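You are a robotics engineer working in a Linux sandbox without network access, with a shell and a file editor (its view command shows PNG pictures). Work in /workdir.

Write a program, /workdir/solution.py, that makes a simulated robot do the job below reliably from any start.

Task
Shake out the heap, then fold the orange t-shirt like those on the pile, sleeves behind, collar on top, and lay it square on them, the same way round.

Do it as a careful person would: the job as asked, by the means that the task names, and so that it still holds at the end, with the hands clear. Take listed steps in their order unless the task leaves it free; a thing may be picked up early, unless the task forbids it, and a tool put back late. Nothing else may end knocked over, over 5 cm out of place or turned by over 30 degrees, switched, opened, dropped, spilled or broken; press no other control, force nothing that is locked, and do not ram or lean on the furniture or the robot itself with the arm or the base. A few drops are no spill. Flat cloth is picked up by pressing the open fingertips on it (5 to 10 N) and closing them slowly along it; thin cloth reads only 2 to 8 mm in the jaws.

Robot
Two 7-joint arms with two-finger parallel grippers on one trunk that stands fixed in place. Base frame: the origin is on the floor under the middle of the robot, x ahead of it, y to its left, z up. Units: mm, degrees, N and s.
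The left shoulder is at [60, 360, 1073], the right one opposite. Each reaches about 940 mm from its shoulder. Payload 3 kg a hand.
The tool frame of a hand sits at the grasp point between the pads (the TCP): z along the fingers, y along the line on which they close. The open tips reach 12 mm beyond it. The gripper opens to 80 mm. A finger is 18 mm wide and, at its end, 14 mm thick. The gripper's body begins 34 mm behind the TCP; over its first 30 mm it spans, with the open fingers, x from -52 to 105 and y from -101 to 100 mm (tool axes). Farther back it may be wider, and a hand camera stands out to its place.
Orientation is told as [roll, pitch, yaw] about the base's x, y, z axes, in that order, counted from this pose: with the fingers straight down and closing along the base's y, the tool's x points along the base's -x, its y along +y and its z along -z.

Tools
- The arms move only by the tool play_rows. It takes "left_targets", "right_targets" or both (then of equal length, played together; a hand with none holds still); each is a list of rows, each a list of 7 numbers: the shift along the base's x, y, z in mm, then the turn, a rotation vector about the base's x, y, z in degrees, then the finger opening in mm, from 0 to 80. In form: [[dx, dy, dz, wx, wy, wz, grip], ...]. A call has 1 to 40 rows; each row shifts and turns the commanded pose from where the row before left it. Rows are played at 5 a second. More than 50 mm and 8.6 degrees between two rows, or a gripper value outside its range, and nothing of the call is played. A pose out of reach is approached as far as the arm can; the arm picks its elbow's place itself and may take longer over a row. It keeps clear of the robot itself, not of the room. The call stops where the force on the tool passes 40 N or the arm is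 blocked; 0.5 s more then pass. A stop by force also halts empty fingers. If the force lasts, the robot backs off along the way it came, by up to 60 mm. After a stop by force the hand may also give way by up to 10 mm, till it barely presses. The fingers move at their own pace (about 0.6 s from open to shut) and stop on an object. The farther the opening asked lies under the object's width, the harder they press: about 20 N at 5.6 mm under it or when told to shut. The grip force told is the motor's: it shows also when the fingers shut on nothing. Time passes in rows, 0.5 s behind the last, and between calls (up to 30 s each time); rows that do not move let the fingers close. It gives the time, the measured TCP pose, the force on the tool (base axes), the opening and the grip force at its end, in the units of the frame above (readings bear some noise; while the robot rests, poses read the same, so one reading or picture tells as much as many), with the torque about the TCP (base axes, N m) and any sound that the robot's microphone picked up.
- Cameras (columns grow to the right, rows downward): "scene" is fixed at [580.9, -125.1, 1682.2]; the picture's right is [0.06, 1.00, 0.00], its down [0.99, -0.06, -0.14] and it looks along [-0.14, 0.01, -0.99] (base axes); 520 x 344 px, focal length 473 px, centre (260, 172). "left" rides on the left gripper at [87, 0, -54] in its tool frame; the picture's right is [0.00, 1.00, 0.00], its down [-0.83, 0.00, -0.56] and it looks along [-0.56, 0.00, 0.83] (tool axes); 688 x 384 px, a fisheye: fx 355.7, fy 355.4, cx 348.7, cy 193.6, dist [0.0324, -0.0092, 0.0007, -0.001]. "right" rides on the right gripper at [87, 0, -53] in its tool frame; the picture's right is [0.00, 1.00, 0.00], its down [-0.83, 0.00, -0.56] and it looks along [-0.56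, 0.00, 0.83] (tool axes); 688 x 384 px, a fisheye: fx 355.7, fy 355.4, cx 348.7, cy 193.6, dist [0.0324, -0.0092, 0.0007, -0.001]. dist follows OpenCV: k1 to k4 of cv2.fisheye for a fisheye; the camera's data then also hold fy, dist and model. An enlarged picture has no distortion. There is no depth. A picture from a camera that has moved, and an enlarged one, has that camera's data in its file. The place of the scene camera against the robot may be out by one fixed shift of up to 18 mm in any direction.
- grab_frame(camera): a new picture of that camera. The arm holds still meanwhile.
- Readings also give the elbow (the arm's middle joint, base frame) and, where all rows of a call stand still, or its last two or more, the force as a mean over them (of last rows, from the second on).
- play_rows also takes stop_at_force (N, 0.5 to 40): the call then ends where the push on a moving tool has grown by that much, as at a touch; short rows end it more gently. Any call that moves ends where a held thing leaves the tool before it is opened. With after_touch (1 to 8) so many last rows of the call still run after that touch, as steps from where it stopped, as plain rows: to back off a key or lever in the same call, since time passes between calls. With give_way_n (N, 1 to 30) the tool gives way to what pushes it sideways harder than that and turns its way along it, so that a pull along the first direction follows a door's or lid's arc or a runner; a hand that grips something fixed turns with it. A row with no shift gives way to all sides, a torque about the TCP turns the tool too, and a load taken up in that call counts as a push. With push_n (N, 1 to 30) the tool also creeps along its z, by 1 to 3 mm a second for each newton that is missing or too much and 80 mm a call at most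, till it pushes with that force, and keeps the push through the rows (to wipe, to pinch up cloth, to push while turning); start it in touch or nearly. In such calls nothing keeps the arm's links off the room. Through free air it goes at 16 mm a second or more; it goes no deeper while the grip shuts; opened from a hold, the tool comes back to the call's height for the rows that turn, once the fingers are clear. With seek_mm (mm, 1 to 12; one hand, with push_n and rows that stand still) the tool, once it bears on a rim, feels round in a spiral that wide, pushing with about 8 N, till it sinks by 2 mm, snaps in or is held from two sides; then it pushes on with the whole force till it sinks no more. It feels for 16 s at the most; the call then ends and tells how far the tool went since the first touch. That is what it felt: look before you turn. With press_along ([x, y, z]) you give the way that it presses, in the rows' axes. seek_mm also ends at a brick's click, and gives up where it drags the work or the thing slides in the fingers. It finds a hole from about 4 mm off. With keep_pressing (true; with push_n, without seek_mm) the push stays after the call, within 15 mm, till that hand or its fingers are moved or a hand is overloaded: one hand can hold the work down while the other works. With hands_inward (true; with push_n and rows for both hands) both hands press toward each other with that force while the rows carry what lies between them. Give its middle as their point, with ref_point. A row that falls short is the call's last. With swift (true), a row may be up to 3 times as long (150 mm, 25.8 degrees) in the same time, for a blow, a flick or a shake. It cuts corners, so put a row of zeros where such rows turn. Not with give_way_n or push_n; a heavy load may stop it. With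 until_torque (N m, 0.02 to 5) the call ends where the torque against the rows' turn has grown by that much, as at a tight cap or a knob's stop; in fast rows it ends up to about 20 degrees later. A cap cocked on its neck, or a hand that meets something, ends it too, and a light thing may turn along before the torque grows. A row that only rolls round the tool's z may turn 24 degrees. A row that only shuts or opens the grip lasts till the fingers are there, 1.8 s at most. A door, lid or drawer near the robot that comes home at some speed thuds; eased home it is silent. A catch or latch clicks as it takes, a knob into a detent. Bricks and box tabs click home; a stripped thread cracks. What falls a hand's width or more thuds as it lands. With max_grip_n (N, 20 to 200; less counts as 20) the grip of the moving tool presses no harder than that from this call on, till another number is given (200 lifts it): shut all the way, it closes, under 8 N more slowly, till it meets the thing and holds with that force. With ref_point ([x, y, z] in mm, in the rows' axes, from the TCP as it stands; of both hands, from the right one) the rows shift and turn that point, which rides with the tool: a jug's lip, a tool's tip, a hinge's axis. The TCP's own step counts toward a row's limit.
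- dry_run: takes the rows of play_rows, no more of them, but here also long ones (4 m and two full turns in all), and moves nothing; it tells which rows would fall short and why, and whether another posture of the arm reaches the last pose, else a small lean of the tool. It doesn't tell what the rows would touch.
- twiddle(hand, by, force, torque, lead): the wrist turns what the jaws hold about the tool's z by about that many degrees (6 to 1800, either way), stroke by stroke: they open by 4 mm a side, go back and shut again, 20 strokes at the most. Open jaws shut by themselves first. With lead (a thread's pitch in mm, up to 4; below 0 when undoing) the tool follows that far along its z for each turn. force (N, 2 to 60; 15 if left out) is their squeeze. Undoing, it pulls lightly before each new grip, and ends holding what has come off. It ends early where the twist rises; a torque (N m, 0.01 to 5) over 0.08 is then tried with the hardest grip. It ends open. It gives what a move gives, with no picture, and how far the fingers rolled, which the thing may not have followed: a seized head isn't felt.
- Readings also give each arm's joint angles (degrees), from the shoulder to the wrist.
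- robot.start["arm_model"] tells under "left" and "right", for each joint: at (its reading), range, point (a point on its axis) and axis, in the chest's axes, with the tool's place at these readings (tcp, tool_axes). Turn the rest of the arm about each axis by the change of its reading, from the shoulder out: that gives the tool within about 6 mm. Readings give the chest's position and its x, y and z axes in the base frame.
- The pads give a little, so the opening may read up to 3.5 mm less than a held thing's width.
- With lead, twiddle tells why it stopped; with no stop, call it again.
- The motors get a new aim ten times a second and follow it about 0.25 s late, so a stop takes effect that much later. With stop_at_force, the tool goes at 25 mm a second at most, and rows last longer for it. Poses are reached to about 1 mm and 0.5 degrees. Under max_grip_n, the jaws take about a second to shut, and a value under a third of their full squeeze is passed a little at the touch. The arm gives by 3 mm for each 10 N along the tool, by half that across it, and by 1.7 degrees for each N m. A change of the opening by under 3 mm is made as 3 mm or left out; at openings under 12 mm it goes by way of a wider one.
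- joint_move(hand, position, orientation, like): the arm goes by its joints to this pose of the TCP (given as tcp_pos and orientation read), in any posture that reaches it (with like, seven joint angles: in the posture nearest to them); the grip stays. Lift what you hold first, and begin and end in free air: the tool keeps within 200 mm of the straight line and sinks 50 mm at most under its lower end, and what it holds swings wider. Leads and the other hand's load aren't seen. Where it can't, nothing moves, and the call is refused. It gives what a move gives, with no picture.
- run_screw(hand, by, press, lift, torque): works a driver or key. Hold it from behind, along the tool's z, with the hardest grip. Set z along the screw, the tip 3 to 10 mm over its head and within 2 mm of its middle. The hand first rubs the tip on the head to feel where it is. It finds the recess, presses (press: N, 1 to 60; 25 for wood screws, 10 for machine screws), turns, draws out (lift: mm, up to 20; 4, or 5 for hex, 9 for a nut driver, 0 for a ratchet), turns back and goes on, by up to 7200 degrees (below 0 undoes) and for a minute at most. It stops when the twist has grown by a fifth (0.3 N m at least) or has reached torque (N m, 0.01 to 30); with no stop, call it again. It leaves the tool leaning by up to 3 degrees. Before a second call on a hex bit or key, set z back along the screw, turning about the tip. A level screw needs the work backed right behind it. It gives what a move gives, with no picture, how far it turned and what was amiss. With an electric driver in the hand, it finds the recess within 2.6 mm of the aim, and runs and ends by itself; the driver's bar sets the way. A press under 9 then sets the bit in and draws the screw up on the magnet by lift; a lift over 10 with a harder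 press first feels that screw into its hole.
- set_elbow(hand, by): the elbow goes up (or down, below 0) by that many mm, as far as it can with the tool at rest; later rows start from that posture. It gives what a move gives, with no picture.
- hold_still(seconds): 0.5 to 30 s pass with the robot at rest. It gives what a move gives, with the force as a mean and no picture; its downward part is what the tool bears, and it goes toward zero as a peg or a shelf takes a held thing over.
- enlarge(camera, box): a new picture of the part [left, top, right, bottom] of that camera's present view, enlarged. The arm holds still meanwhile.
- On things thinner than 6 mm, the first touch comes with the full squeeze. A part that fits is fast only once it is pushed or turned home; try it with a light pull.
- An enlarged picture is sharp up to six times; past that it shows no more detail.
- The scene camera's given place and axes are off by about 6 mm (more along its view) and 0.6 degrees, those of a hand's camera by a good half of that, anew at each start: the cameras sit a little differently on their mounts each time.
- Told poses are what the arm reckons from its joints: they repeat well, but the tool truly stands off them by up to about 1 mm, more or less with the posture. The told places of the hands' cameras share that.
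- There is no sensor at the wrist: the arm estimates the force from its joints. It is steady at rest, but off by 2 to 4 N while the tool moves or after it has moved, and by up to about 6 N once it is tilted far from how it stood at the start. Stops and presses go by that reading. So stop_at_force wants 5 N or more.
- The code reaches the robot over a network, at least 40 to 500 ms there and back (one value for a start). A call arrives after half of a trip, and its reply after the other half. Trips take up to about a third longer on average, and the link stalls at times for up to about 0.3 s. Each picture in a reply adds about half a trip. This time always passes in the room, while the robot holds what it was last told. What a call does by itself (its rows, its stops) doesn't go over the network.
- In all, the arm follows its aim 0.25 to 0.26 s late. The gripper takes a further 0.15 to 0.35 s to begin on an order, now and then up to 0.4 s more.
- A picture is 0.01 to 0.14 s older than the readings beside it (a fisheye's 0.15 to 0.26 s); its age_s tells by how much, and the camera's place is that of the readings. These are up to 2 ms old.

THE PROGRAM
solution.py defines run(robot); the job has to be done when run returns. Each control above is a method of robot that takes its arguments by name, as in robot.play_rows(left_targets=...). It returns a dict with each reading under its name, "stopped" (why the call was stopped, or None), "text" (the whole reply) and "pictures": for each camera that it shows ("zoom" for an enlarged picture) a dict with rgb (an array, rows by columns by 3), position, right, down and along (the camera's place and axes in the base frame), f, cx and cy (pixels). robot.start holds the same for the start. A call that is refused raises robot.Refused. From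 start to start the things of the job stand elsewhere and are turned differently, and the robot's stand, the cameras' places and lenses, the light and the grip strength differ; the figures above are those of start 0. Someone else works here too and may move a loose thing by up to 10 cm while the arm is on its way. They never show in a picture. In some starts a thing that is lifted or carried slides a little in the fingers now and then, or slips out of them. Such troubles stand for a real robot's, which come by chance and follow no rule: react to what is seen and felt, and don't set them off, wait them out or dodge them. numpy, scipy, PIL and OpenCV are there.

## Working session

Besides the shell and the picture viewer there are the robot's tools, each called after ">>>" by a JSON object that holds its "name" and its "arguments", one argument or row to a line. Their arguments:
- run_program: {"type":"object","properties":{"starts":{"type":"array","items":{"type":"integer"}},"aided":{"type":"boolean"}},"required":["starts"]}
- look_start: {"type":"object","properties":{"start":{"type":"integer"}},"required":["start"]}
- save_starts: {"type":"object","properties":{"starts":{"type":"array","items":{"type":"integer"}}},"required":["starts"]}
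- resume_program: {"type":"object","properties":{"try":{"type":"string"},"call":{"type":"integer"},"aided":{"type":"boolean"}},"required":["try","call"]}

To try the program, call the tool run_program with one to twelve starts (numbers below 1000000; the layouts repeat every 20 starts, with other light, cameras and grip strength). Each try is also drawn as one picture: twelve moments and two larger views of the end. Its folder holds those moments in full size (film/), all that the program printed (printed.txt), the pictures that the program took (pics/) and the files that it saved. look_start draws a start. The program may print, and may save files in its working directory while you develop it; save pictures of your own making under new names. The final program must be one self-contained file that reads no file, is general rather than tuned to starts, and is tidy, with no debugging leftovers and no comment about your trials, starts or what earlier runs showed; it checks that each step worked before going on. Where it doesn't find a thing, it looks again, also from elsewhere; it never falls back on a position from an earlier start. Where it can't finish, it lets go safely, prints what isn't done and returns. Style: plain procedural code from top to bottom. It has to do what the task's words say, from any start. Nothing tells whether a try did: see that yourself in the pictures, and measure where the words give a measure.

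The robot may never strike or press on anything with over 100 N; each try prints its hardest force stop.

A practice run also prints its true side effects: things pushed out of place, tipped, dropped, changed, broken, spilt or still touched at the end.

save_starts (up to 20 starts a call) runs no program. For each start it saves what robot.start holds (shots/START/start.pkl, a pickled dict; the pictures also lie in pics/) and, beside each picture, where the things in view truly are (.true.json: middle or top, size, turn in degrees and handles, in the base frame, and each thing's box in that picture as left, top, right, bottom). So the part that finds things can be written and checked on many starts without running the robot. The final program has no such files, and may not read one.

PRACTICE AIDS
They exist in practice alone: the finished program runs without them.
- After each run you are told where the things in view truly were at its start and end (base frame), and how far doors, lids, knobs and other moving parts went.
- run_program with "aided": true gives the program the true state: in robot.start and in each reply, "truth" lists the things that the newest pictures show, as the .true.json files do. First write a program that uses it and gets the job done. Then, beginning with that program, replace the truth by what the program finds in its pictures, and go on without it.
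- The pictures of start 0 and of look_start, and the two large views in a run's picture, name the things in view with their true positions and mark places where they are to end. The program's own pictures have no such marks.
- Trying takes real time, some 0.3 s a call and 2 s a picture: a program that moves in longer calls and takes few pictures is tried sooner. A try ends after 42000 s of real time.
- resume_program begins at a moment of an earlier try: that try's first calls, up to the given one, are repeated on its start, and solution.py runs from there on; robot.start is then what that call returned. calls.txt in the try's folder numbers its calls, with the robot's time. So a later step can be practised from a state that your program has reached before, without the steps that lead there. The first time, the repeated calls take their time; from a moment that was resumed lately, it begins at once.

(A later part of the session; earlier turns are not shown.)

>>> {"name": "run_program", "arguments": {
  "starts": [0,1,2,3,4,5,6,7,8,9,11,12],
  "aided": true
}}

```text
start 0: the program ran to its end; ended at 113 s after 49 calls; force stops 0; side effects: none; picture: runs/006_start0/film.png
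truly, at the start (base frame, mm): small t-shirt middle [612.0, -149.0, 772.0], its own corners (two of the hem, then the upper outer ends) [[691.0, -145.0, 741.0], [619.0, -154.0, 741.0], [563.0, -51.0, 741.0], [667.0, -226.0, 741.0]], the middle of its top edge [528.0, -127.0, 745.0], 20% lying open; folded t-shirt middle [594.0, 464.0, 771.0], turned -66.0 degrees; folded t-shirt middle [606.0, 460.0, 750.0], turned -69.0 degrees
truly, at the end (base frame, mm): small t-shirt middle [634.0, 155.0, 755.0], its own corners (two of the hem, then the upper outer ends) [[683.0, 249.0, 744.0], [672.0, 92.0, 742.0], [694.0, 141.0, 751.0], [417.0, 163.0, 757.0]], the middle of its top edge [646.0, 272.0, 757.0], 32% lying open
70.0, 1123.4] [0.3, -10.1, -0.1] F [-1.2, -0.7, -1.1] gap 0.0 15.9 J [-1.9, -7.5, 11.3, 122.0, 0.2, 55.3, 9.4]
      truth {'own_corners': [[683.0, 249.0, 744.0], [672.0, 92.0, 742.0], [694.0, 141.0, 751.0], [417.0, 164.0, 757.0]], 'neck': [646.0, 272.0, 757.0], 'lies_open': 0.32, 'top_z': 792.0}
[ 1800s real] snap spread (344, 520, 3)
[ 1806s real, clock 101.1] shake (5 rows) stopped=None pics=[]
      left [599.8, 170.0, 1123.2] [0.2, -9.8, 0.1] F [-1.0, 1.3, -0.9] gap 0.0 15.6 J [0.9, -2.8, 19.1, 116.4, -3.2, 57.1, 21.6]
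      right [600.9, -269.5, 1123.9] [0.2, -10.0, 0.0] F [-1.6, -0.3, -1.1] gap 0.0 15.4 J [-1.7, -7.3, 11.2, 121.7, -0.1, 55.6, 9.5]
      truth {'own_corners': [[683.0, 249.0, 744.0], [672.0, 92.0, 742.0], [694.0, 141.0, 751.0], [417.0, 164.0, 757.0]], 'neck': [646.0, 272.0, 757.0], 'lies_open': 0.32, 'top_z': 792.0}
[ 1823s real, clock 105.3] lay toward (16 rows) stopped=None pics=[]
      left [434.4, 165.5, 767.9] [-0.3, -0.1, 0.1] F [-2.2, 0.4, -0.4] gap 0.0 16.1 J [9.5, 21.6, 12.7, 148.9, -24.2, 10.7, 45.3]
      right [434.1, -264.9, 767.4] [0.0, -0.3, 0.0] F [-0.7, -1.5, 0.2] gap 0.0 15.5 J [4.5, 18.4, 5.6, 155.6, -17.9, 6.0, 27.6]
      truth {'own_corners': [[683.0, 249.0, 744.0], [672.0, 92.0, 742.0], [694.0, 141.0, 751.0], [417.0, 163.0, 756.0]], 'neck': [646.0, 272.0, 757.0], 'lies_open': 0.32, 'top_z': 792.0}
[ 1849s real, clock 107.1] let go (1 rows) stopped=None pics=[]
      left [434.8, 165.5, 768.2] [-0.3, -0.1, 0.1] F [-2.2, 0.3, -0.4] gap 45.4 0.0 J [9.5, 21.5, 12.8, 148.9, -24.1, 10.8, 45.2]
      right [434.4, -265.0, 767.5] [0.0, -0.3, 0.0] F [-0.6, -1.7, 0.1] gap 44.5 0.1 J [4.4, 18.4, 5.7, 155.6, -17.8, 6.1, 27.5]
      truth {'own_corners': [[683.0, 249.0, 744.0], [672.0, 92.0, 742.0], [694.0, 141.0, 751.0], [417.0, 163.0, 757.0]], 'neck': [646.0, 272.0, 757.0], 'lies_open': 0.32, 'top_z': 792.0}
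[ 1855s real, clock 111.1] look (12 rows) stopped=None pics=[]
      left [560.0, 248.6, 1199.9] [-25.0, 10.0, -0.3] F [-0.9, 1.7, -0.2] gap 79.9 0.2 J [-9.2, -5.2, 11.4, 106.6, 26.3, 87.9, 0.8]
      right [520.0, -80.4, 1289.1] [0.0, 20.2, 0.1] F [0.1, 0.9, -0.2] gap 79.9 0.0 J [6.5, 14.5, 25.9, 66.7, 5.0, 117.3, 34.2]
      truth {'own_corners': [[683.0, 249.0, 744.0], [672.0, 92.0, 742.0], [694.0, 141.0, 751.0], [417.0, 163.0, 757.0]], 'neck': [646.0, 272.0, 757.0], 'lies_open': 0.32, 'top_z': 792.0}
[ 1857s real] snap top (384, 688, 3)
[ 1859s real] snap topzoom (688, 688, 3)
[ 1861s real] snap top (384, 688, 3)

start 1: the program ran to its end; ended at 111 s after 51 calls; force stops 0; side effects: none; picture: runs/006_start1/film.png
truly, at the start (base frame, mm): small t-shirt middle [615.0, -153.0, 775.0], its own corners (two of the hem, then the upper outer ends) [[608.0, -197.0, 741.0], [588.0, -147.0, 742.0], [606.0, -37.0, 741.0], [673.0, -193.0, 741.0]], the middle of its top edge [616.0, -124.0, 797.0], 18% lying open; folded t-shirt middle [597.0, 464.0, 771.0], turned -119.0 degrees; folded t-shirt middle [601.0, 456.0, 750.0], turned -121.0 degrees
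truly, at the end (base frame, mm): small t-shirt middle [642.0, -38.0, 746.0], its own corners (two of the hem, then the upper outer ends) [[807.0, 62.0, 751.0], [829.0, -161.0, 758.0], [513.0, -171.0, 767.0], [515.0, 116.0, 755.0]], the middle of its top edge [468.0, -36.0, 743.0], 82% lying open
0.1, 0.0] F [-1.0, 0.8, -0.5] gap 3.1 16.7 J [-32.3, -7.4, 49.3, 106.9, 2.5, 68.3, 16.5]
      truth {'own_corners': [[589.0, 76.0, 1189.0], [595.0, -176.0, 1193.0], [562.0, -199.0, 857.0], [569.0, 109.0, 858.0]], 'neck': [618.0, -45.0, 789.0], 'lies_open': 0.16, 'top_z': 1212.0}
[ 1895s real] snap spread (344, 520, 3)
[ 1932s real, clock 99.9] shake (5 rows) stopped=None pics=[]
      left [601.2, 78.1, 1203.1] [0.0, -9.9, -0.1] F [-0.9, -0.6, -1.0] gap 4.0 15.5 J [-26.5, 5.5, 58.0, 97.6, -10.3, 71.2, 33.5]
      right [600.2, -177.6, 1203.6] [-0.3, -10.0, 0.1] F [0.4, 0.3, -0.9] gap 3.1 17.1 J [-33.6, -7.5, 50.4, 107.0, 2.8, 68.3, 16.2]
      truth {'own_corners': [[589.0, 77.0, 1188.0], [596.0, -177.0, 1192.0], [549.0, -182.0, 855.0], [570.0, 81.0, 856.0]], 'neck': [605.0, -42.0, 786.0], 'lies_open': 0.14, 'top_z': 1210.0}
[ 1999s real, clock 104.0] lay away (16 rows) stopped=None pics=[]
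      left [813.7, 72.1, 769.0] [-0.2, -24.8, 0.1] F [-0.8, -1.4, 1.8] gap 4.0 14.9 J [2.4, 67.8, 27.3, 68.8, -59.6, 33.0, 55.9]
      right [813.8, -172.7, 768.3] [0.0, -24.6, 0.3] F [1.5, -1.3, -0.5] gap 3.1 17.3 J [-6.9, 62.2, 25.4, 79.7, -59.8, 26.2, 52.1]
      truth {'own_corners': [[806.0, 71.0, 752.0], [813.0, -172.0, 756.0], [513.0, -171.0, 767.0], [515.0, 116.0, 755.0]], 'neck': [467.0, -36.0, 742.0], 'lies_open': 0.8, 'top_z': 783.0}
[ 2029s real, clock 106.0] let go (1 rows) stopped=None pics=[]
      left [814.1, 72.0, 768.8] [0.0, -25.1, 0.0] F [-0.6, -0.9, 1.0] gap 44.9 0.0 J [2.6, 67.9, 27.0, 68.7, -59.9, 32.9, 56.2]
      right [814.8, -172.5, 767.6] [0.3, -25.0, -0.3] F [0.6, 0.2, -0.3] gap 45.4 0.1 J [-6.7, 62.4, 25.0, 79.5, -60.0, 25.7, 52.9]
      truth {'own_corners': [[803.0, 67.0, 748.0], [829.0, -161.0, 758.0], [513.0, -171.0, 767.0], [515.0, 116.0, 755.0]], 'neck': [468.0, -36.0, 743.0], 'lies_open': 0.82, 'top_z': 771.0}
[ 2054s real, clock 110.2] look (13 rows) stopped=None pics=[]
      left [561.2, 249.8, 1199.7] [-25.1, 10.1, -0.1] F [-0.4, -1.8, 1.0] gap 79.8 0.0 J [-89.3, 29.5, 107.4, 107.7, -1.2, 82.0, 22.8]
      right [519.7, -80.6, 1290.0] [0.0, 20.1, 0.1] F [1.1, 0.8, -0.6] gap 80.0 0.0 J [-17.5, 21.3, 60.7, 66.8, -5.4, 117.3, 41.9]
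      truth {'own_corners': [[807.0, 62.0, 751.0], [829.0, -161.0, 758.0], [513.0, -171.0, 767.0], [515.0, 116.0, 755.0]], 'neck': [468.0, -36.0, 743.0], 'lies_open': 0.82, 'top_z': 771.0}
[ 2056s real] snap top (384, 688, 3)
[ 2058s real] snap topzoom (688, 688, 3)
[ 2060s real] snap top (384, 688, 3)

start 2: the program ran to its end; ended at 107 s after 55 calls; force stops 0; side effects: none; picture: runs/006_start2/film.png
truly, at the start (base frame, mm): small t-shirt middle [612.0, -149.0, 772.0], its own corners (two of the hem, then the upper outer ends) [[691.0, -145.0, 741.0], [619.0, -154.0, 741.0], [563.0, -51.0, 741.0], [667.0, -226.0, 741.0]], the middle of its top edge [528.0, -127.0, 745.0], 20% lying open
truly, at the end (base frame, mm): small t-shirt middle [632.0, -255.0, 758.0], its own corners (two of the hem, then the upper outer ends) [[550.0, -208.0, 742.0], [713.0, -267.0, 753.0], [416.0, -227.0, 750.0], [671.0, -246.0, 741.0]], the middle of its top edge [653.0, -177.0, 750.0], 27% lying open
 -268.9, 1093.1] [-0.1, -10.2, 0.0] F [0.4, 0.9, 0.6] gap 0.0 30.2 J [-34.9, -32.2, 43.3, 141.2, 25.0, 55.3, -7.3]
      truth {'own_corners': [[550.0, -208.0, 742.0], [713.0, -267.0, 753.0], [416.0, -234.0, 750.0], [671.0, -246.0, 741.0]], 'neck': [653.0, -177.0, 750.0], 'lies_open': 0.27, 'top_z': 792.0}
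[ 1368s real, clock 99.1] fling (8 rows) stopped=None pics=[]
      left [434.8, 170.5, 768.5] [0.2, -10.1, 0.0] F [-0.7, -1.0, -0.6] gap 0.0 29.9 J [49.2, 23.5, -11.0, 151.6, 41.7, -3.3, -2.4]
      right [434.2, -268.9, 767.9] [0.0, -10.1, 0.0] F [2.0, -0.4, 0.1] gap 0.0 30.3 J [-18.4, 22.7, 18.2, 148.6, -94.1, 6.6, 91.3]
      truth {'own_corners': [[550.0, -208.0, 742.0], [713.0, -267.0, 753.0], [416.0, -234.0, 750.0], [671.0, -246.0, 741.0]], 'neck': [653.0, -177.0, 750.0], 'lies_open': 0.27, 'top_z': 792.0}
[ 1392s real, clock 100.3] settle (2 rows) stopped=None pics=[]
      left [435.0, 164.6, 768.1] [-0.2, -0.2, 0.0] F [-0.7, -0.6, 1.7] gap 0.0 30.0 J [56.4, 23.3, -21.2, 147.4, 38.5, 13.3, -0.9]
      right [435.3, -265.0, 767.7] [0.2, 0.2, 0.2] F [1.9, 0.5, -1.0] gap 0.0 30.5 J [-28.3, 23.4, 30.9, 151.3, -54.0, 14.3, 53.5]
      truth {'own_corners': [[550.0, -208.0, 742.0], [713.0, -267.0, 754.0], [416.0, -233.0, 749.0], [671.0, -246.0, 741.0]], 'neck': [653.0, -177.0, 750.0], 'lies_open': 0.27, 'top_z': 792.0}
[ 1424s real, clock 101.8] let go (1 rows) stopped=None pics=[]
      left [435.1, 165.0, 767.8] [0.1, 0.0, 0.0] F [-2.1, 0.3, -1.1] gap 44.5 0.1 J [56.8, 23.4, -21.7, 147.3, 37.9, 13.8, -0.4]
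      right [435.7, -264.9, 767.9] [0.2, 0.1, 0.1] F [2.0, 1.0, -0.4] gap 44.7 0.1 J [-28.1, 23.3, 30.7, 151.3, -54.2, 14.2, 53.8]
      truth {'own_corners': [[550.0, -208.0, 742.0], [713.0, -267.0, 754.0], [420.0, -218.0, 750.0], [671.0, -246.0, 741.0]], 'neck': [653.0, -177.0, 750.0], 'lies_open': 0.27, 'top_z': 792.0}
[ 1463s real, clock 105.9] look (12 rows) stopped=None pics=[]
      left [559.9, 249.6, 1200.1] [-25.3, 9.8, -0.1] F [-1.8, 1.2, 1.9] gap 80.0 0.0 J [70.2, -12.8, -61.5, 107.8, 15.5, 83.5, 9.5]
      right [519.9, -79.7, 1290.1] [-0.1, 19.8, -0.1] F [-0.4, 0.8, -0.4] gap 79.8 0.1 J [-22.0, 25.0, 69.9, 66.9, -9.8, 117.4, 45.3]
      truth {'own_corners': [[550.0, -208.0, 742.0], [713.0, -267.0, 753.0], [416.0, -227.0, 750.0], [671.0, -246.0, 741.0]], 'neck': [653.0, -177.0, 750.0], 'lies_open': 0.27, 'top_z': 792.0}
[ 1465s real] snap top (384, 688, 3)
[ 1468s real] snap topzoom (688, 688, 3)
[ 1470s real] snap top (384, 688, 3)

start 3: the program ran to its end; ended at 95 s after 51 calls; force stops 0; side effects: none; picture: runs/006_start3/film.png
truly, at the start (base frame, mm): small t-shirt middle [612.0, -149.0, 772.0], its own corners (two of the hem, then the upper outer ends) [[691.0, -145.0, 741.0], [619.0, -154.0, 741.0], [563.0, -51.0, 741.0], [667.0, -226.0, 741.0]], the middle of its top edge [528.0, -127.0, 745.0], 20% lying open
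truly, at the end (base frame, mm): small t-shirt middle [577.0, -55.0, 748.0], its own corners (two of the hem, then the upper outer ends) [[463.0, 102.0, 749.0], [487.0, -187.0, 758.0], [603.0, -185.0, 741.0], [703.0, 86.0, 760.0]], the middle of its top edge [759.0, -76.0, 742.0], 65% lying open
7.8, 1203.4] [-0.3, -9.8, 0.0] F [-1.2, 1.5, -0.8] gap 3.6 23.6 J [26.1, -4.6, -6.1, 106.8, -4.4, 68.6, 21.2]
      truth {'own_corners': [[617.0, 96.0, 1193.0], [642.0, -195.0, 1191.0], [600.0, -245.0, 921.0], [581.0, 108.0, 901.0]], 'neck': [551.0, -70.0, 841.0], 'lies_open': 0.25, 'top_z': 1216.0}
[ 1726s real] snap spread (344, 520, 3)
[ 1763s real, clock 84.9] shake (5 rows) stopped=None pics=[]
      left [599.7, 78.4, 1203.1] [-0.2, -10.0, 0.1] F [-0.1, 1.5, 2.1] gap 2.6 16.3 J [3.1, 3.0, 26.6, 98.1, -6.5, 70.5, 31.3]
      right [600.9, -178.3, 1204.1] [-0.2, -9.9, 0.0] F [-0.4, 1.1, -1.2] gap 3.6 23.9 J [25.5, -4.5, -5.6, 106.6, -4.3, 68.6, 21.1]
      truth {'own_corners': [[621.0, 97.0, 1192.0], [641.0, -196.0, 1189.0], [636.0, -201.0, 917.0], [620.0, 86.0, 898.0]], 'neck': [575.0, -73.0, 836.0], 'lies_open': 0.19, 'top_z': 1215.0}
[ 1849s real, clock 89.7] lay toward (17 rows) stopped=None pics=[]
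      left [435.9, 72.2, 768.0] [0.0, 0.2, -0.1] F [1.3, 1.5, 2.9] gap 2.6 16.7 J [11.5, 27.3, 20.8, 138.8, -31.1, 18.2, 59.8]
      right [435.2, -171.8, 766.5] [0.1, 0.1, -0.2] F [0.4, 0.3, 1.1] gap 3.6 23.8 J [28.6, 20.7, -1.2, 150.0, 3.5, 9.3, 24.1]
      truth {'own_corners': [[455.0, 96.0, 756.0], [478.0, -192.0, 762.0], [602.0, -185.0, 741.0], [703.0, 86.0, 760.0]], 'neck': [759.0, -76.0, 742.0], 'lies_open': 0.65, 'top_z': 778.0}
[ 1875s real, clock 91.0] let go (1 rows) stopped=None pics=[]
      left [436.0, 72.3, 768.0] [0.0, 0.2, -0.1] F [1.2, 1.4, 2.7] gap 44.9 0.1 J [11.5, 27.2, 20.8, 138.8, -31.1, 18.2, 59.8]
      right [435.3, -171.8, 766.6] [0.1, 0.1, -0.2] F [0.3, 0.3, 0.9] gap 45.5 0.0 J [28.6, 20.7, -1.2, 150.0, 3.5, 9.3, 24.2]
      truth {'own_corners': [[464.0, 102.0, 750.0], [485.0, -182.0, 761.0], [603.0, -185.0, 741.0], [703.0, 86.0, 760.0]], 'neck': [759.0, -76.0, 742.0], 'lies_open': 0.65, 'top_z': 778.0}
[ 1899s real, clock 94.4] look (12 rows) stopped=None pics=[]
      left [559.8, 250.0, 1200.2] [-24.8, 9.8, -0.1] F [1.6, -0.4, 1.2] gap 79.9 0.1 J [-16.3, -5.6, 18.0, 106.7, 26.8, 88.1, 0.4]
      right [519.6, -80.4, 1290.1] [-0.1, 19.7, 0.1] F [-0.2, 1.8, -1.7] gap 79.9 0.1 J [28.1, 13.0, -1.2, 67.0, 10.1, 117.4, 30.2]
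      truth {'own_corners': [[463.0, 102.0, 749.0], [487.0, -187.0, 758.0], [603.0, -185.0, 741.0], [703.0, 86.0, 760.0]], 'neck': [759.0, -76.0, 742.0], 'lies_open': 0.65, 'top_z': 775.0}
[ 1901s real] snap top (384, 688, 3)
[ 1902s real] snap topzoom (688, 688, 3)
[ 1904s real] snap top (384, 688, 3)

start 4: the program ran to its end; ended at 108 s after 49 calls; force stops 0; side effects: none; picture: runs/006_start4/film.png
truly, at the start (base frame, mm): small t-shirt middle [615.0, -127.0, 775.0], its own corners (two of the hem, then the upper outer ends) [[622.0, -83.0, 741.0], [642.0, -133.0, 742.0], [624.0, -243.0, 741.0], [557.0, -87.0, 741.0]], the middle of its top edge [614.0, -157.0, 796.0], 18% lying open
truly, at the end (base frame, mm): small t-shirt middle [712.0, -73.0, 750.0], its own corners (two of the hem, then the upper outer ends) [[717.0, -152.0, 750.0], [816.0, -179.0, 746.0], [518.0, -213.0, 744.0], [762.0, 84.0, 749.0]], the middle of its top edge [583.0, 30.0, 744.0], 60% lying open
10.1, 1.3] F [1.1, 18.6, -0.3] gap 3.7 37.1 J [-31.0, -7.2, 48.8, 107.0, 2.6, 68.1, 15.9]
      truth {'own_corners': [[582.0, 51.0, 1183.0], [591.0, -166.0, 1178.0], [569.0, -210.0, 869.0], [576.0, 59.0, 1129.0]], 'neck': [594.0, 37.0, 935.0], 'lies_open': 0.16, 'top_z': 1209.0}
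[ 2090s real] snap spread (344, 520, 3)
[ 2129s real, clock 97.5] shake (5 rows) stopped=None pics=[]
      left [597.1, 69.8, 1204.8] [-0.6, -10.6, -0.6] F [-0.1, -18.0, -1.1] gap 2.4 32.6 J [34.3, 2.7, -4.7, 98.1, -4.7, 69.7, 30.3]
      right [596.9, -168.1, 1205.0] [-0.1, -10.2, 1.4] F [-0.5, 18.9, -1.1] gap 3.7 37.0 J [-31.7, -7.5, 49.5, 107.0, 2.9, 68.1, 15.8]
      truth {'own_corners': [[581.0, 53.0, 1185.0], [591.0, -165.0, 1180.0], [549.0, -205.0, 873.0], [591.0, 63.0, 1129.0]], 'neck': [585.0, 36.0, 934.0], 'lies_open': 0.16, 'top_z': 1210.0}
[ 2198s real, clock 101.6] lay away (16 rows) stopped=None pics=[]
      left [818.1, 79.5, 766.5] [0.5, -24.7, 0.8] F [-1.1, -1.2, -0.5] gap 1.8 30.6 J [27.7, 64.1, -9.5, 71.7, -6.4, 22.4, 31.5]
      right [817.5, -182.4, 766.6] [0.1, -24.8, -1.3] F [0.6, -0.9, -0.4] gap 3.4 37.3 J [-6.9, 62.4, 24.5, 79.2, -59.3, 25.9, 52.8]
      truth {'own_corners': [[713.0, -153.0, 752.0], [815.0, -187.0, 745.0], [518.0, -213.0, 744.0], [763.0, 85.0, 749.0]], 'neck': [585.0, 28.0, 742.0], 'lies_open': 0.6, 'top_z': 783.0}
[ 2225s real, clock 103.6] let go (1 rows) stopped=None pics=[]
      left [817.9, 79.2, 766.3] [0.5, -24.6, 0.7] F [-0.9, -0.9, -0.6] gap 44.6 0.1 J [27.7, 64.2, -9.5, 71.7, -6.3, 22.4, 31.5]
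      right [817.3, -182.1, 766.6] [0.1, -24.8, -1.3] F [0.6, -1.4, -0.7] gap 45.0 0.0 J [-6.9, 62.4, 24.5, 79.2, -59.3, 25.9, 52.7]
      truth {'own_corners': [[718.0, -151.0, 750.0], [817.0, -179.0, 752.0], [518.0, -213.0, 744.0], [762.0, 84.0, 749.0]], 'neck': [583.0, 30.0, 744.0], 'lies_open': 0.6, 'top_z': 784.0}
[ 2248s real, clock 107.1] look (13 rows) stopped=None pics=[]
      left [560.1, 249.8, 1199.2] [-25.0, 9.8, -0.3] F [-1.3, 0.6, 0.9] gap 79.5 0.1 J [2.6, -5.2, 0.0, 106.8, 25.4, 87.3, 1.3]
      right [520.2, -80.3, 1289.3] [-0.1, 20.0, -0.1] F [-0.7, 0.1, -0.1] gap 79.8 0.1 J [-17.4, 21.4, 60.7, 66.8, -5.5, 117.1, 42.1]
      truth {'own_corners': [[717.0, -152.0, 750.0], [816.0, -179.0, 746.0], [518.0, -213.0, 744.0], [762.0, 84.0, 749.0]], 'neck': [583.0, 30.0, 744.0], 'lies_open': 0.6, 'top_z': 781.0}
[ 2251s real] snap top (384, 688, 3)
[ 2253s real] snap topzoom (688, 688, 3)
[ 2255s real] snap top (384, 688, 3)

start 5: the program crashed; ended at 52 s after 26 calls; force stops 1, the hardest at 40 N; side effects: none; picture: runs/006_start5/film.png
truly, at the start (base frame, mm): small t-shirt middle [618.0, -131.0, 772.0], its own corners (two of the hem, then the upper outer ends) [[539.0, -136.0, 741.0], [611.0, -127.0, 741.0], [667.0, -229.0, 741.0], [563.0, -54.0, 741.0]], the middle of its top edge [702.0, -153.0, 745.0], 21% lying open
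truly, at the end (base frame, mm): small t-shirt middle [586.0, -284.0, 758.0], its own corners (two of the hem, then the upper outer ends) [[692.0, -301.0, 742.0], [679.0, -360.0, 763.0], [450.0, -290.0, 770.0], [534.0, -250.0, 741.0]], the middle of its top edge [580.0, -367.0, 742.0], 28% lying open
{'own_corners': [[692.0, -301.0, 742.0], [679.0, -360.0, 763.0], [450.0, -290.0, 770.0], [534.0, -250.0, 741.0]], 'neck': [580.0, -367.0, 742.0], 'lies_open': 0.28, 'top_z': 806.0}
[ 1100s real] snap top (384, 688, 3)
[ 1104s real] snap topzoom (688, 688, 3)
[ 1107s real] snap top (384, 688, 3)
ends [3, 2]
[ 1114s real, clock 48.7] via (9 rows) stopped=None pics=[]
      left [614.3, 121.5, 1000.0] [0.2, 0.0, -51.3] F [0.7, -1.2, 1.8] gap 79.9 0.0 J [41.7, 14.3, -19.5, 111.6, 5.5, 54.9, -31.7]
      right [611.2, -343.3, 999.5] [0.0, 0.3, 38.7] F [-1.5, -0.2, 0.1] gap 79.7 0.0 J [-8.1, 5.4, 10.0, 122.9, -1.4, 51.9, -35.9]
      truth {'own_corners': [[692.0, -301.0, 742.0], [679.0, -360.0, 763.0], [450.0, -290.0, 770.0], [534.0, -250.0, 741.0]], 'neck': [580.0, -367.0, 742.0], 'lies_open': 0.28, 'top_z': 806.0}
[ 1138s real, clock 51.7] to pinch (12 rows) stopped=stopped in row 11 (right hand): the force on the tool passed its limit at 40 N (the readings are from after the stop) (hand on the other arm); the commanded pose is now the measured one pics=[]
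      left [661.4, -245.5, 868.8] [-0.2, -30.2, -47.3] F [1.4, -0.4, 0.0] gap 44.0 0.0 J [51.5, 60.1, -9.1, 65.9, 17.4, 24.8, -12.1]
      right [654.3, -345.1, 868.8] [0.1, -0.2, 73.3] F [-3.0, -2.7, -0.2] gap 43.7 0.0 J [-16.3, 25.5, 17.9, 117.5, -11.7, 38.8, -64.1]
      truth {'own_corners': [[692.0, -301.0, 742.0], [679.0, -360.0, 763.0], [450.0, -290.0, 770.0], [534.0, -250.0, 741.0]], 'neck': [580.0, -367.0, 742.0], 'lies_open': 0.28, 'top_z': 806.0}
Traceback (most recent call last):
  File "solution.py", line 219, in run
    pinch2(pts, yaws, pmode)
    ~~~~~~^^^^^^^^^^^^^^^^^^
  File "solution.py", line 123, in pinch2
    r = play({h: [[0, 0, TABLE + 16 - S[h][0][2], 0, 0, 0, gap]] for h in pts}, 'press')
  File "solution.py", line 63, in play
    r = take(S['robot'].play_rows(**{h + '_targets': v[i:i + 40] for h, v in rows.items()}, **kw))
             ~~~~~~~~~~~~~~~~~~~~^^^^^^^^^^^^^^^^^^^^^^^^^^^^^^^^^^^^^^^^^^^^^^^^^^^^^^^^^^^^^^^^
Refused: row 1 steps farther than a row can; nothing moved

start 6: the program ran to its end; ended at 99 s after 49 calls; force stops 0; side effects: none; picture: runs/006_start6/film.png
truly, at the start (base frame, mm): small t-shirt middle [615.0, -127.0, 775.0], its own corners (two of the hem, then the upper outer ends) [[622.0, -83.0, 741.0], [642.0, -133.0, 742.0], [624.0, -243.0, 741.0], [557.0, -87.0, 741.0]], the middle of its top edge [614.0, -157.0, 796.0], 18% lying open; folded t-shirt middle [630.0, 390.0, 771.0], turned -65.0 degrees; folded t-shirt middle [642.0, 386.0, 750.0], turned -67.0 degrees
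truly, at the end (base frame, mm): small t-shirt middle [611.0, -57.0, 748.0], its own corners (two of the hem, then the upper outer ends) [[460.0, 84.0, 750.0], [455.0, -178.0, 770.0], [730.0, -185.0, 760.0], [726.0, 89.0, 770.0]], the middle of its top edge [782.0, -55.0, 746.0], 74% lying open
0.0, -9.9, 0.0] F [2.6, -1.7, -4.5] gap 3.6 15.5 J [-49.1, -11.7, 63.3, 107.2, 8.5, 68.6, 12.2]
      truth {'own_corners': [[622.0, 80.0, 1181.0], [610.0, -180.0, 1203.0], [603.0, -239.0, 870.0], [615.0, 93.0, 868.0]], 'neck': [567.0, -57.0, 796.0], 'lies_open': 0.22, 'top_z': 1204.0}
[ 1725s real] snap spread (344, 520, 3)
[ 1757s real, clock 89.2] shake (5 rows) stopped=None pics=[]
      left [601.1, 77.7, 1202.4] [0.2, -9.8, 0.3] F [-0.5, 0.2, 1.3] gap 2.3 25.1 J [11.4, 3.3, 18.1, 97.5, -6.4, 71.0, 31.3]
      right [600.1, -178.7, 1202.8] [0.0, -10.0, 0.0] F [1.8, -0.2, -0.2] gap 3.6 15.3 J [-45.8, -10.4, 60.7, 107.2, 6.9, 68.4, 13.3]
      truth {'own_corners': [[623.0, 81.0, 1182.0], [610.0, -179.0, 1204.0], [609.0, -211.0, 864.0], [609.0, 87.0, 867.0]], 'neck': [557.0, -49.0, 794.0], 'lies_open': 0.21, 'top_z': 1204.0}
[ 1824s real, clock 93.4] lay toward (17 rows) stopped=None pics=[]
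      left [434.7, 73.0, 768.4] [-0.2, -0.2, 0.0] F [1.6, -0.1, 1.8] gap 2.3 24.5 J [18.9, 25.8, 14.6, 139.9, -23.2, 15.9, 54.4]
      right [435.4, -172.6, 768.0] [0.0, 0.0, -0.1] F [2.8, -0.8, -1.5] gap 3.6 15.3 J [-23.4, 29.2, 39.2, 145.2, -58.6, 21.2, 68.9]
      truth {'own_corners': [[452.0, 84.0, 749.0], [445.0, -173.0, 767.0], [730.0, -185.0, 760.0], [726.0, 89.0, 770.0]], 'neck': [781.0, -55.0, 746.0], 'lies_open': 0.73, 'top_z': 778.0}
[ 1849s real, clock 95.1] let go (1 rows) stopped=None pics=[]
      left [434.7, 73.0, 768.5] [-0.2, -0.2, 0.0] F [1.4, -0.2, 1.9] gap 44.9 0.0 J [18.9, 25.8, 14.6, 139.9, -23.2, 16.0, 54.4]
      right [435.3, -172.9, 767.9] [0.0, 0.0, -0.1] F [2.6, -0.7, -1.5] gap 44.7 0.1 J [-23.4, 29.2, 39.1, 145.2, -58.6, 21.1, 68.9]
      truth {'own_corners': [[458.0, 80.0, 753.0], [455.0, -170.0, 771.0], [730.0, -185.0, 760.0], [726.0, 89.0, 770.0]], 'neck': [782.0, -55.0, 746.0], 'lies_open': 0.73, 'top_z': 778.0}
[ 1871s real, clock 98.4] look (12 rows) stopped=None pics=[]
      left [560.4, 250.1, 1198.9] [-24.9, 10.2, -0.2] F [1.0, -1.8, -0.7] gap 79.8 0.1 J [-6.9, -5.0, 9.1, 106.5, 26.0, 88.0, 1.0]
      right [520.6, -79.8, 1289.4] [-0.1, 19.7, 0.1] F [2.3, 0.0, -1.0] gap 79.7 0.0 J [-22.9, 26.3, 72.2, 66.8, -11.3, 117.6, 46.1]
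      truth {'own_corners': [[460.0, 84.0, 750.0], [455.0, -178.0, 770.0], [730.0, -185.0, 760.0], [726.0, 89.0, 770.0]], 'neck': [782.0, -55.0, 746.0], 'lies_open': 0.74, 'top_z': 778.0}
[ 1873s real] snap top (384, 688, 3)
[ 1875s real] snap topzoom (688, 688, 3)
[ 1876s real] snap top (384, 688, 3)

start 7: the program ran to its end; ended at 114 s after 51 calls; force stops 0; side effects: none; picture: runs/006_start7/film.png
truly, at the start (base frame, mm): small t-shirt middle [618.0, -131.0, 772.0], its own corners (two of the hem, then the upper outer ends) [[539.0, -135.0, 741.0], [611.0, -126.0, 741.0], [667.0, -229.0, 741.0], [563.0, -54.0, 741.0]], the middle of its top edge [702.0, -153.0, 745.0], 21% lying open
truly, at the end (base frame, mm): small t-shirt middle [651.0, -52.0, 746.0], its own corners (two of the hem, then the upper outer ends) [[798.0, 81.0, 766.0], [811.0, -194.0, 758.0], [551.0, -283.0, 748.0], [532.0, 134.0, 759.0]], the middle of its top edge [477.0, -46.0, 743.0], 82% lying open
.0, -9.7, 0.0] F [1.4, 4.2, -0.5] gap 3.0 17.3 J [12.0, -4.5, 7.4, 106.8, -2.8, 68.5, 20.1]
      truth {'own_corners': [[582.0, 80.0, 1196.0], [590.0, -178.0, 1198.0], [587.0, -198.0, 882.0], [586.0, 114.0, 878.0]], 'neck': [626.0, -48.0, 801.0], 'lies_open': 0.16, 'top_z': 1211.0}
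[ 2012s real] snap spread (344, 520, 3)
[ 2055s real, clock 101.8] shake (5 rows) stopped=None pics=[]
      left [599.5, 77.3, 1204.8] [0.1, -10.0, 0.0] F [-1.6, -0.5, -0.4] gap 3.0 20.4 J [2.0, 3.2, 27.9, 97.6, -6.9, 71.0, 31.5]
      right [601.0, -178.1, 1203.9] [0.0, -9.7, 0.0] F [1.5, 2.4, -1.9] gap 3.0 17.2 J [11.8, -4.5, 7.5, 106.6, -2.8, 68.7, 20.1]
      truth {'own_corners': [[582.0, 80.0, 1197.0], [590.0, -179.0, 1199.0], [597.0, -200.0, 881.0], [600.0, 96.0, 872.0]], 'neck': [633.0, -51.0, 798.0], 'lies_open': 0.18, 'top_z': 1212.0}
[ 2135s real, clock 106.5] lay away (16 rows) stopped=None pics=[]
      left [815.1, 72.7, 766.8] [0.3, -25.0, -0.3] F [-2.3, -1.0, 1.1] gap 3.0 20.3 J [12.7, 64.6, 11.3, 70.1, -40.1, 26.6, 48.4]
      right [814.3, -172.6, 767.5] [0.1, -25.0, -0.3] F [-0.7, 0.6, -1.4] gap 3.0 17.4 J [14.0, 57.7, -0.9, 83.7, -19.5, 15.1, 31.8]
      truth {'own_corners': [[800.0, 75.0, 754.0], [805.0, -173.0, 760.0], [550.0, -283.0, 748.0], [533.0, 134.0, 759.0]], 'neck': [477.0, -46.0, 743.0], 'lies_open': 0.81, 'top_z': 776.0}
[ 2167s real, clock 108.4] let go (1 rows) stopped=None pics=[]
      left [815.2, 72.7, 767.2] [0.2, -25.0, 0.1] F [-1.9, -1.1, 0.8] gap 45.2 0.1 J [12.8, 64.5, 11.1, 70.0, -40.0, 26.7, 48.8]
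      right [814.5, -172.5, 767.9] [0.1, -25.0, -0.3] F [0.2, 1.2, -1.3] gap 45.2 0.0 J [14.0, 57.7, -0.9, 83.7, -19.5, 15.2, 31.8]
      truth {'own_corners': [[797.0, 70.0, 767.0], [811.0, -193.0, 759.0], [551.0, -283.0, 748.0], [533.0, 134.0, 759.0]], 'neck': [477.0, -46.0, 743.0], 'lies_open': 0.81, 'top_z': 774.0}
[ 2196s real, clock 112.5] look (13 rows) stopped=None pics=[]
      left [560.0, 249.2, 1200.5] [-25.1, 9.9, -0.1] F [-1.2, -0.7, 1.5] gap 80.2 0.1 J [-38.9, -6.8, 39.1, 106.4, 29.3, 89.3, -1.3]
      right [521.1, -80.8, 1288.6] [-0.1, 20.0, 0.5] F [-2.8, -1.2, 0.8] gap 80.2 0.0 J [14.8, 13.8, 15.5, 66.7, 6.8, 117.3, 32.0]
      truth {'own_corners': [[798.0, 81.0, 766.0], [811.0, -194.0, 758.0], [551.0, -283.0, 748.0], [532.0, 134.0, 759.0]], 'neck': [477.0, -46.0, 743.0], 'lies_open': 0.82, 'top_z': 774.0}
[ 2198s real] snap top (384, 688, 3)
[ 2201s real] snap topzoom (688, 688, 3)
[ 2203s real] snap top (384, 688, 3)

start 8: the program ran to its end; ended at 120 s after 64 calls; force stops 0; side effects: none; picture: runs/006_start8/film.png
truly, at the start (base frame, mm): small t-shirt middle [615.0, -127.0, 775.0], its own corners (two of the hem, then the upper outer ends) [[622.0, -83.0, 741.0], [642.0, -133.0, 742.0], [624.0, -243.0, 741.0], [557.0, -87.0, 741.0]], the middle of its top edge [614.0, -156.0, 796.0], 18% lying open; folded t-shirt middle [625.0, 437.0, 771.0], turned -63.0 degrees; folded t-shirt middle [637.0, 431.0, 750.0], turned -65.0 degrees
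truly, at the end (base frame, mm): small t-shirt middle [609.0, -58.0, 749.0], its own corners (two of the hem, then the upper outer ends) [[431.0, 91.0, 757.0], [431.0, -182.0, 754.0], [667.0, -172.0, 746.0], [709.0, 92.0, 741.0]], the middle of its top edge [797.0, -77.0, 743.0], 65% lying open
.5, 35.3]
      right [500.0, -178.3, 1171.1] [0.0, -10.0, -0.2] F [-0.5, 1.7, -0.7] gap 4.2 39.0 J [-16.8, -25.9, 34.8, 127.9, 12.9, 64.6, 12.0]
      truth {'own_corners': [[487.0, 78.0, 1156.0], [489.0, -179.0, 1155.0], [459.0, -198.0, 841.0], [505.0, 110.0, 825.0]], 'neck': [444.0, -75.0, 777.0], 'lies_open': 0.18, 'top_z': 1180.0}
[ 2367s real, clock 112.9] fling (8 rows) stopped=None pics=[]
      left [451.6, 77.3, 788.2] [0.1, -9.9, 0.2] F [0.9, -1.1, 0.7] gap 2.8 39.2 J [37.1, 22.4, -4.1, 142.4, -29.9, 8.1, 62.9]
      right [450.2, -177.7, 787.8] [0.1, -9.9, -0.2] F [0.9, 1.9, -2.7] gap 4.2 39.3 J [-0.1, 20.2, 15.6, 147.3, -65.6, 8.5, 79.1]
      truth {'own_corners': [[439.0, 78.0, 773.0], [439.0, -178.0, 772.0], [667.0, -171.0, 746.0], [710.0, 95.0, 741.0]], 'neck': [799.0, -76.0, 743.0], 'lies_open': 0.61, 'top_z': 796.0}
[ 2384s real, clock 113.9] settle (2 rows) stopped=None pics=[]
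      left [434.8, 71.9, 767.6] [0.2, -0.1, -0.3] F [1.8, -1.3, 1.3] gap 2.8 39.2 J [23.8, 25.6, 10.7, 139.9, -18.0, 15.7, 50.5]
      right [436.5, -173.7, 767.9] [0.2, 0.1, 0.0] F [0.3, 0.1, -1.6] gap 4.2 39.2 J [-10.5, 24.9, 27.7, 146.8, -46.0, 15.5, 60.0]
      truth {'own_corners': [[420.0, 73.0, 754.0], [423.0, -174.0, 754.0], [667.0, -172.0, 746.0], [709.0, 92.0, 741.0]], 'neck': [797.0, -77.0, 743.0], 'lies_open': 0.64, 'top_z': 776.0}
[ 2407s real, clock 115.7] let go (1 rows) stopped=None pics=[]
      left [435.6, 73.0, 767.3] [0.2, -0.1, -0.2] F [0.6, -0.3, 1.2] gap 45.4 0.0 J [23.7, 25.6, 10.6, 139.9, -18.0, 15.7, 50.5]
      right [436.8, -173.1, 767.2] [-0.2, 0.3, -0.2] F [0.5, -0.1, -1.9] gap 44.8 0.2 J [-10.3, 25.0, 27.8, 146.5, -45.7, 16.2, 60.1]
      truth {'own_corners': [[432.0, 90.0, 757.0], [429.0, -178.0, 754.0], [667.0, -172.0, 746.0], [709.0, 92.0, 741.0]], 'neck': [797.0, -77.0, 743.0], 'lies_open': 0.65, 'top_z': 779.0}
[ 2423s real, clock 118.9] look (12 rows) stopped=None pics=[]
      left [559.6, 250.2, 1200.1] [-25.0, 10.3, 0.1] F [0.5, 0.5, -2.8] gap 80.1 0.0 J [0.3, -5.2, 2.2, 106.7, 25.6, 87.8, 1.7]
      right [519.4, -79.6, 1289.9] [0.2, 19.7, 0.3] F [-0.3, 0.5, -2.3] gap 79.8 0.0 J [-16.6, 20.0, 58.5, 67.5, -4.2, 116.5, 40.9]
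      truth {'own_corners': [[431.0, 91.0, 757.0], [431.0, -182.0, 754.0], [667.0, -172.0, 746.0], [709.0, 92.0, 741.0]], 'neck': [797.0, -77.0, 743.0], 'lies_open': 0.65, 'top_z': 779.0}
[ 2425s real] snap top (384, 688, 3)
[ 2426s real] snap topzoom (688, 688, 3)
[ 2428s real] snap top (384, 688, 3)

start 9: the program ran to its end; ended at 109 s after 60 calls; force stops 0; side effects: none; picture: runs/006_start9/film.png
truly, at the start (base frame, mm): small t-shirt middle [615.0, -153.0, 775.0], its own corners (two of the hem, then the upper outer ends) [[608.0, -197.0, 741.0], [588.0, -147.0, 742.0], [605.0, -38.0, 741.0], [673.0, -193.0, 741.0]], the middle of its top edge [616.0, -124.0, 797.0], 18% lying open; folded t-shirt middle [593.0, 415.0, 771.0], turned -99.0 degrees; folded t-shirt middle [602.0, 400.0, 750.0], turned -101.0 degrees
truly, at the end (base frame, mm): small t-shirt middle [580.0, 167.0, 757.0], its own corners (two of the hem, then the upper outer ends) [[491.0, 129.0, 741.0], [612.0, 164.0, 765.0], [457.0, 166.0, 759.0], [626.0, 223.0, 741.0]], the middle of its top edge [600.0, 102.0, 762.0], 25% lying open
0.3, -270.7, 1122.8] [0.0, -9.7, -0.3] F [0.2, -0.6, 0.0] gap 0.0 0.1 J [2.2, -7.2, 7.4, 121.6, -1.0, 55.9, 10.4]
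      truth {'own_corners': [[505.0, 132.0, 890.0], [623.0, 156.0, 838.0], [624.0, 169.0, 1108.0], [548.0, 307.0, 741.0]], 'neck': [645.0, 181.0, 919.0], 'lies_open': 0.21, 'top_z': 1125.0}
[ 2231s real] snap spread (344, 520, 3)
[ 2261s real, clock 99.5] shake (5 rows) stopped=None pics=[]
      left [600.6, 170.2, 1122.7] [0.0, -9.6, -0.3] F [-0.9, 1.0, -2.3] gap 4.0 21.9 J [3.1, -2.6, 16.9, 116.2, -2.9, 57.3, 21.1]
      right [600.2, -270.4, 1122.5] [-0.1, -9.8, -0.4] F [0.6, 1.6, 0.0] gap 0.0 0.0 J [2.3, -7.2, 7.4, 121.7, -1.1, 55.8, 10.5]
      truth {'own_corners': [[527.0, 157.0, 742.0], [525.0, 144.0, 805.0], [624.0, 170.0, 1108.0], [635.0, 233.0, 741.0]], 'neck': [639.0, 103.0, 929.0], 'lies_open': 0.12, 'top_z': 1125.0}
[ 2327s real, clock 103.4] lay toward (16 rows) stopped=None pics=[]
      left [435.1, 164.9, 768.9] [0.0, 0.1, 0.0] F [-0.8, 1.8, -0.5] gap 4.0 22.4 J [12.8, 21.2, 10.5, 148.9, -20.0, 11.1, 42.2]
      right [435.5, -264.8, 768.4] [-0.1, 0.0, 0.1] F [2.8, 0.9, -0.4] gap 0.0 0.0 J [8.3, 18.0, 3.6, 155.7, -10.4, 6.5, 21.9]
      truth {'own_corners': [[490.0, 129.0, 741.0], [611.0, 163.0, 765.0], [456.0, 164.0, 751.0], [626.0, 223.0, 741.0]], 'neck': [598.0, 102.0, 762.0], 'lies_open': 0.25, 'top_z': 790.0}
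[ 2347s real, clock 104.8] let go (1 rows) stopped=None pics=[]
      left [435.2, 165.0, 768.6] [0.1, 0.1, 0.0] F [-1.4, 1.0, 0.0] gap 44.9 0.1 J [12.9, 21.2, 10.4, 148.9, -20.0, 11.0, 42.3]
      right [435.2, -264.7, 768.3] [-0.1, 0.0, 0.1] F [2.6, 1.1, -0.3] gap 44.5 0.1 J [8.3, 18.0, 3.6, 155.7, -10.4, 6.4, 22.0]
      truth {'own_corners': [[491.0, 129.0, 741.0], [612.0, 164.0, 765.0], [457.0, 166.0, 757.0], [626.0, 223.0, 741.0]], 'neck': [600.0, 102.0, 762.0], 'lies_open': 0.25, 'top_z': 790.0}
[ 2375s real, clock 108.5] look (12 rows) stopped=None pics=[]
      left [559.8, 248.4, 1198.8] [-25.0, 9.8, 0.1] F [-2.2, 1.1, 0.0] gap 79.9 0.1 J [-4.2, -5.4, 6.7, 107.1, 26.0, 87.2, 1.3]
      right [519.4, -80.7, 1290.6] [0.1, 20.1, -0.1] F [-0.4, 0.9, 0.2] gap 80.0 0.1 J [12.0, 13.7, 18.8, 66.8, 6.6, 117.3, 33.2]
      truth {'own_corners': [[491.0, 129.0, 741.0], [612.0, 164.0, 765.0], [457.0, 166.0, 759.0], [626.0, 223.0, 741.0]], 'neck': [600.0, 102.0, 762.0], 'lies_open': 0.25, 'top_z': 790.0}
[ 2376s real] snap top (384, 688, 3)
[ 2378s real] snap topzoom (688, 688, 3)
[ 2379s real] snap top (384, 688, 3)

start 11: the program ran to its end; ended at 104 s after 66 calls; force stops 0; side effects: none; picture: runs/006_start11/film.png
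truly, at the start (base frame, mm): small t-shirt middle [618.0, -131.0, 772.0], its own corners (two of the hem, then the upper outer ends) [[539.0, -135.0, 741.0], [611.0, -126.0, 741.0], [667.0, -229.0, 741.0], [563.0, -54.0, 741.0]], the middle of its top edge [702.0, -153.0, 745.0], 21% lying open; folded t-shirt middle [563.0, 382.0, 771.0], turned -92.0 degrees; folded t-shirt middle [574.0, 372.0, 750.0], turned -94.0 degrees
truly, at the end (base frame, mm): small t-shirt middle [588.0, -53.0, 748.0], its own corners (two of the hem, then the upper outer ends) [[459.0, 90.0, 760.0], [459.0, -181.0, 746.0], [683.0, -231.0, 744.0], [679.0, 132.0, 756.0]], the middle of its top edge [770.0, -56.0, 742.0], 72% lying open; folded t-shirt middle [563.0, 382.0, 771.0], turned -92.0 degrees
3.9, 64.7, 35.0]
      right [500.1, -177.5, 1173.7] [0.0, -9.9, 0.0] F [-1.1, 1.8, -0.2] gap 3.4 44.1 J [-16.6, -25.8, 34.6, 127.5, 12.7, 65.1, 12.0]
      truth {'own_corners': [[519.0, 80.0, 1171.0], [519.0, -180.0, 1166.0], [459.0, -212.0, 840.0], [468.0, 119.0, 852.0]], 'neck': [398.0, -48.0, 780.0], 'lies_open': 0.27, 'top_z': 1187.0}
[ 2146s real, clock 98.7] fling (8 rows) stopped=None pics=[]
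      left [450.8, 77.7, 789.0] [0.0, -9.9, 0.0] F [-0.3, 1.0, 0.6] gap 3.0 44.2 J [37.4, 22.1, -4.3, 142.8, -29.1, 7.9, 62.0]
      right [449.9, -177.5, 788.7] [0.0, -9.8, 0.0] F [-1.0, 0.1, -0.1] gap 3.4 43.8 J [0.4, 19.9, 15.3, 147.6, -64.5, 8.4, 78.0]
      truth {'own_corners': [[471.0, 80.0, 786.0], [469.0, -181.0, 782.0], [688.0, -226.0, 744.0], [684.0, 130.0, 754.0]], 'neck': [770.0, -58.0, 742.0], 'lies_open': 0.7, 'top_z': 802.0}
[ 2164s real, clock 99.6] settle (2 rows) stopped=None pics=[]
      left [434.6, 72.1, 768.6] [-0.2, -0.2, -0.1] F [0.5, 2.5, 1.0] gap 3.0 43.8 J [23.9, 25.3, 10.6, 140.2, -17.1, 15.3, 50.0]
      right [436.5, -172.3, 768.6] [-0.1, 0.0, 0.0] F [-0.5, 0.6, 1.2] gap 3.4 44.1 J [-9.5, 24.5, 27.2, 146.8, -45.4, 15.7, 59.9]
      truth {'own_corners': [[454.0, 74.0, 762.0], [454.0, -176.0, 758.0], [682.0, -230.0, 745.0], [679.0, 132.0, 757.0]], 'neck': [770.0, -56.0, 742.0], 'lies_open': 0.72, 'top_z': 780.0}
[ 2184s real, clock 101.3] let go (1 rows) stopped=None pics=[]
      left [435.0, 72.3, 768.7] [-0.1, -0.1, 0.0] F [0.1, 2.3, 0.5] gap 44.5 0.0 J [23.9, 25.3, 10.6, 140.2, -17.1, 15.3, 50.0]
      right [436.3, -172.6, 768.5] [-0.2, 0.0, 0.0] F [0.7, -0.2, 0.5] gap 45.0 0.1 J [-9.5, 24.5, 27.2, 146.9, -45.4, 15.7, 59.8]
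      truth {'own_corners': [[458.0, 89.0, 761.0], [456.0, -175.0, 754.0], [682.0, -231.0, 744.0], [679.0, 132.0, 756.0]], 'neck': [770.0, -56.0, 742.0], 'lies_open': 0.72, 'top_z': 775.0}
[ 2200s real, clock 104.1] look (11 rows) stopped=None pics=[]
      left [560.3, 249.1, 1199.4] [-25.0, 9.9, -0.3] F [0.3, 0.0, -0.9] gap 80.0 0.0 J [0.8, -5.2, 1.8, 106.8, 25.6, 87.5, 1.2]
      right [519.7, -79.7, 1289.8] [0.4, 19.7, 0.0] F [0.2, -0.5, 1.3] gap 80.0 0.2 J [-17.4, 20.4, 59.8, 67.5, -4.5, 116.3, 41.6]
      truth {'own_corners': [[459.0, 90.0, 760.0], [459.0, -181.0, 746.0], [683.0, -231.0, 744.0], [679.0, 132.0, 756.0]], 'neck': [770.0, -56.0, 742.0], 'lies_open': 0.72, 'top_z': 775.0}
[ 2201s real] snap top (384, 688, 3)
[ 2203s real] snap topzoom (688, 688, 3)
[ 2204s real] snap top (384, 688, 3)

start 12: the program ran to its end; ended at 110 s after 58 calls; force stops 0; side effects: none; picture: runs/006_start12/film.png
truly, at the start (base frame, mm): small t-shirt middle [612.0, -149.0, 772.0], its own corners (two of the hem, then the upper outer ends) [[691.0, -145.0, 741.0], [619.0, -154.0, 741.0], [563.0, -51.0, 741.0], [667.0, -226.0, 741.0]], the middle of its top edge [528.0, -127.0, 745.0], 20% lying open
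truly, at the end (base frame, mm): small t-shirt middle [632.0, -50.0, 747.0], its own corners (two of the hem, then the upper outer ends) [[422.0, -190.0, 742.0], [426.0, 91.0, 755.0], [755.0, 106.0, 760.0], [761.0, -202.0, 757.0]], the middle of its top edge [807.0, -50.0, 742.0], 78% lying open
-0.1, -10.1, 0.1] F [-0.1, -0.2, -3.5] gap 3.1 41.2 J [1.8, -4.9, 17.2, 107.0, -2.0, 68.1, 19.5]
      truth {'own_corners': [[588.0, -179.0, 1187.0], [588.0, 77.0, 1188.0], [571.0, 105.0, 847.0], [599.0, -194.0, 853.0]], 'neck': [633.0, -56.0, 781.0], 'lies_open': 0.13, 'top_z': 1206.0}
[ 1912s real] snap spread (344, 520, 3)
[ 1943s real, clock 100.1] shake (5 rows) stopped=None pics=[]
      left [600.7, 76.6, 1202.0] [0.1, -10.2, 0.1] F [-0.5, -0.2, -1.0] gap 2.4 33.3 J [37.0, 3.0, -8.1, 98.0, -4.9, 70.3, 30.3]
      right [600.3, -178.3, 1202.9] [-0.1, -10.0, 0.3] F [1.2, 0.0, -2.5] gap 3.1 41.8 J [1.8, -4.9, 17.1, 107.1, -2.0, 68.1, 19.3]
      truth {'own_corners': [[587.0, -180.0, 1187.0], [589.0, 77.0, 1187.0], [571.0, 104.0, 842.0], [575.0, -196.0, 851.0]], 'neck': [605.0, -63.0, 779.0], 'lies_open': 0.15, 'top_z': 1206.0}
[ 2008s real, clock 104.2] lay toward (17 rows) stopped=None pics=[]
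      left [434.9, 72.8, 768.1] [0.1, 0.3, 0.0] F [-0.7, 0.8, 0.4] gap 2.4 33.8 J [40.5, 24.8, -2.3, 140.4, 4.0, 15.2, 34.4]
      right [435.6, -172.8, 768.2] [0.1, -0.3, -0.1] F [-0.1, -0.1, -0.1] gap 3.1 41.9 J [10.1, 21.2, 11.4, 149.4, -23.6, 10.3, 44.1]
      truth {'own_corners': [[420.0, -174.0, 754.0], [421.0, 73.0, 755.0], [754.0, 105.0, 761.0], [761.0, -202.0, 757.0]], 'neck': [807.0, -50.0, 742.0], 'lies_open': 0.77, 'top_z': 771.0}
[ 2038s real, clock 106.2] let go (1 rows) stopped=None pics=[]
      left [435.1, 72.9, 768.2] [0.2, 0.3, -0.2] F [0.0, 0.8, 0.2] gap 45.1 0.1 J [40.4, 24.7, -2.3, 140.3, 4.0, 15.3, 34.3]
      right [435.5, -171.9, 768.2] [0.1, -0.2, -0.5] F [-1.0, -0.4, 0.1] gap 44.5 0.1 J [10.2, 21.2, 11.4, 149.4, -23.4, 10.4, 44.5]
      truth {'own_corners': [[422.0, -188.0, 743.0], [428.0, 89.0, 757.0], [755.0, 106.0, 760.0], [761.0, -202.0, 757.0]], 'neck': [807.0, -50.0, 742.0], 'lies_open': 0.78, 'top_z': 775.0}
[ 2063s real, clock 109.4] look (11 rows) stopped=None pics=[]
      left [559.7, 250.2, 1200.2] [-25.0, 9.7, 0.0] F [-0.1, -1.2, -0.6] gap 80.0 0.1 J [27.8, -6.0, -23.9, 107.2, 23.3, 86.3, 3.2]
      right [519.8, -80.1, 1290.5] [0.1, 20.0, 0.4] F [0.1, 0.6, -1.4] gap 79.6 0.1 J [5.3, 14.5, 27.6, 66.7, 4.5, 117.1, 34.2]
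      truth {'own_corners': [[422.0, -190.0, 742.0], [426.0, 91.0, 755.0], [755.0, 106.0, 760.0], [761.0, -202.0, 757.0]], 'neck': [807.0, -50.0, 742.0], 'lies_open': 0.78, 'top_z': 773.0}
[ 2065s real] snap top (384, 688, 3)
[ 2067s real] snap topzoom (688, 688, 3)
[ 2068s real] snap top (384, 688, 3)
```

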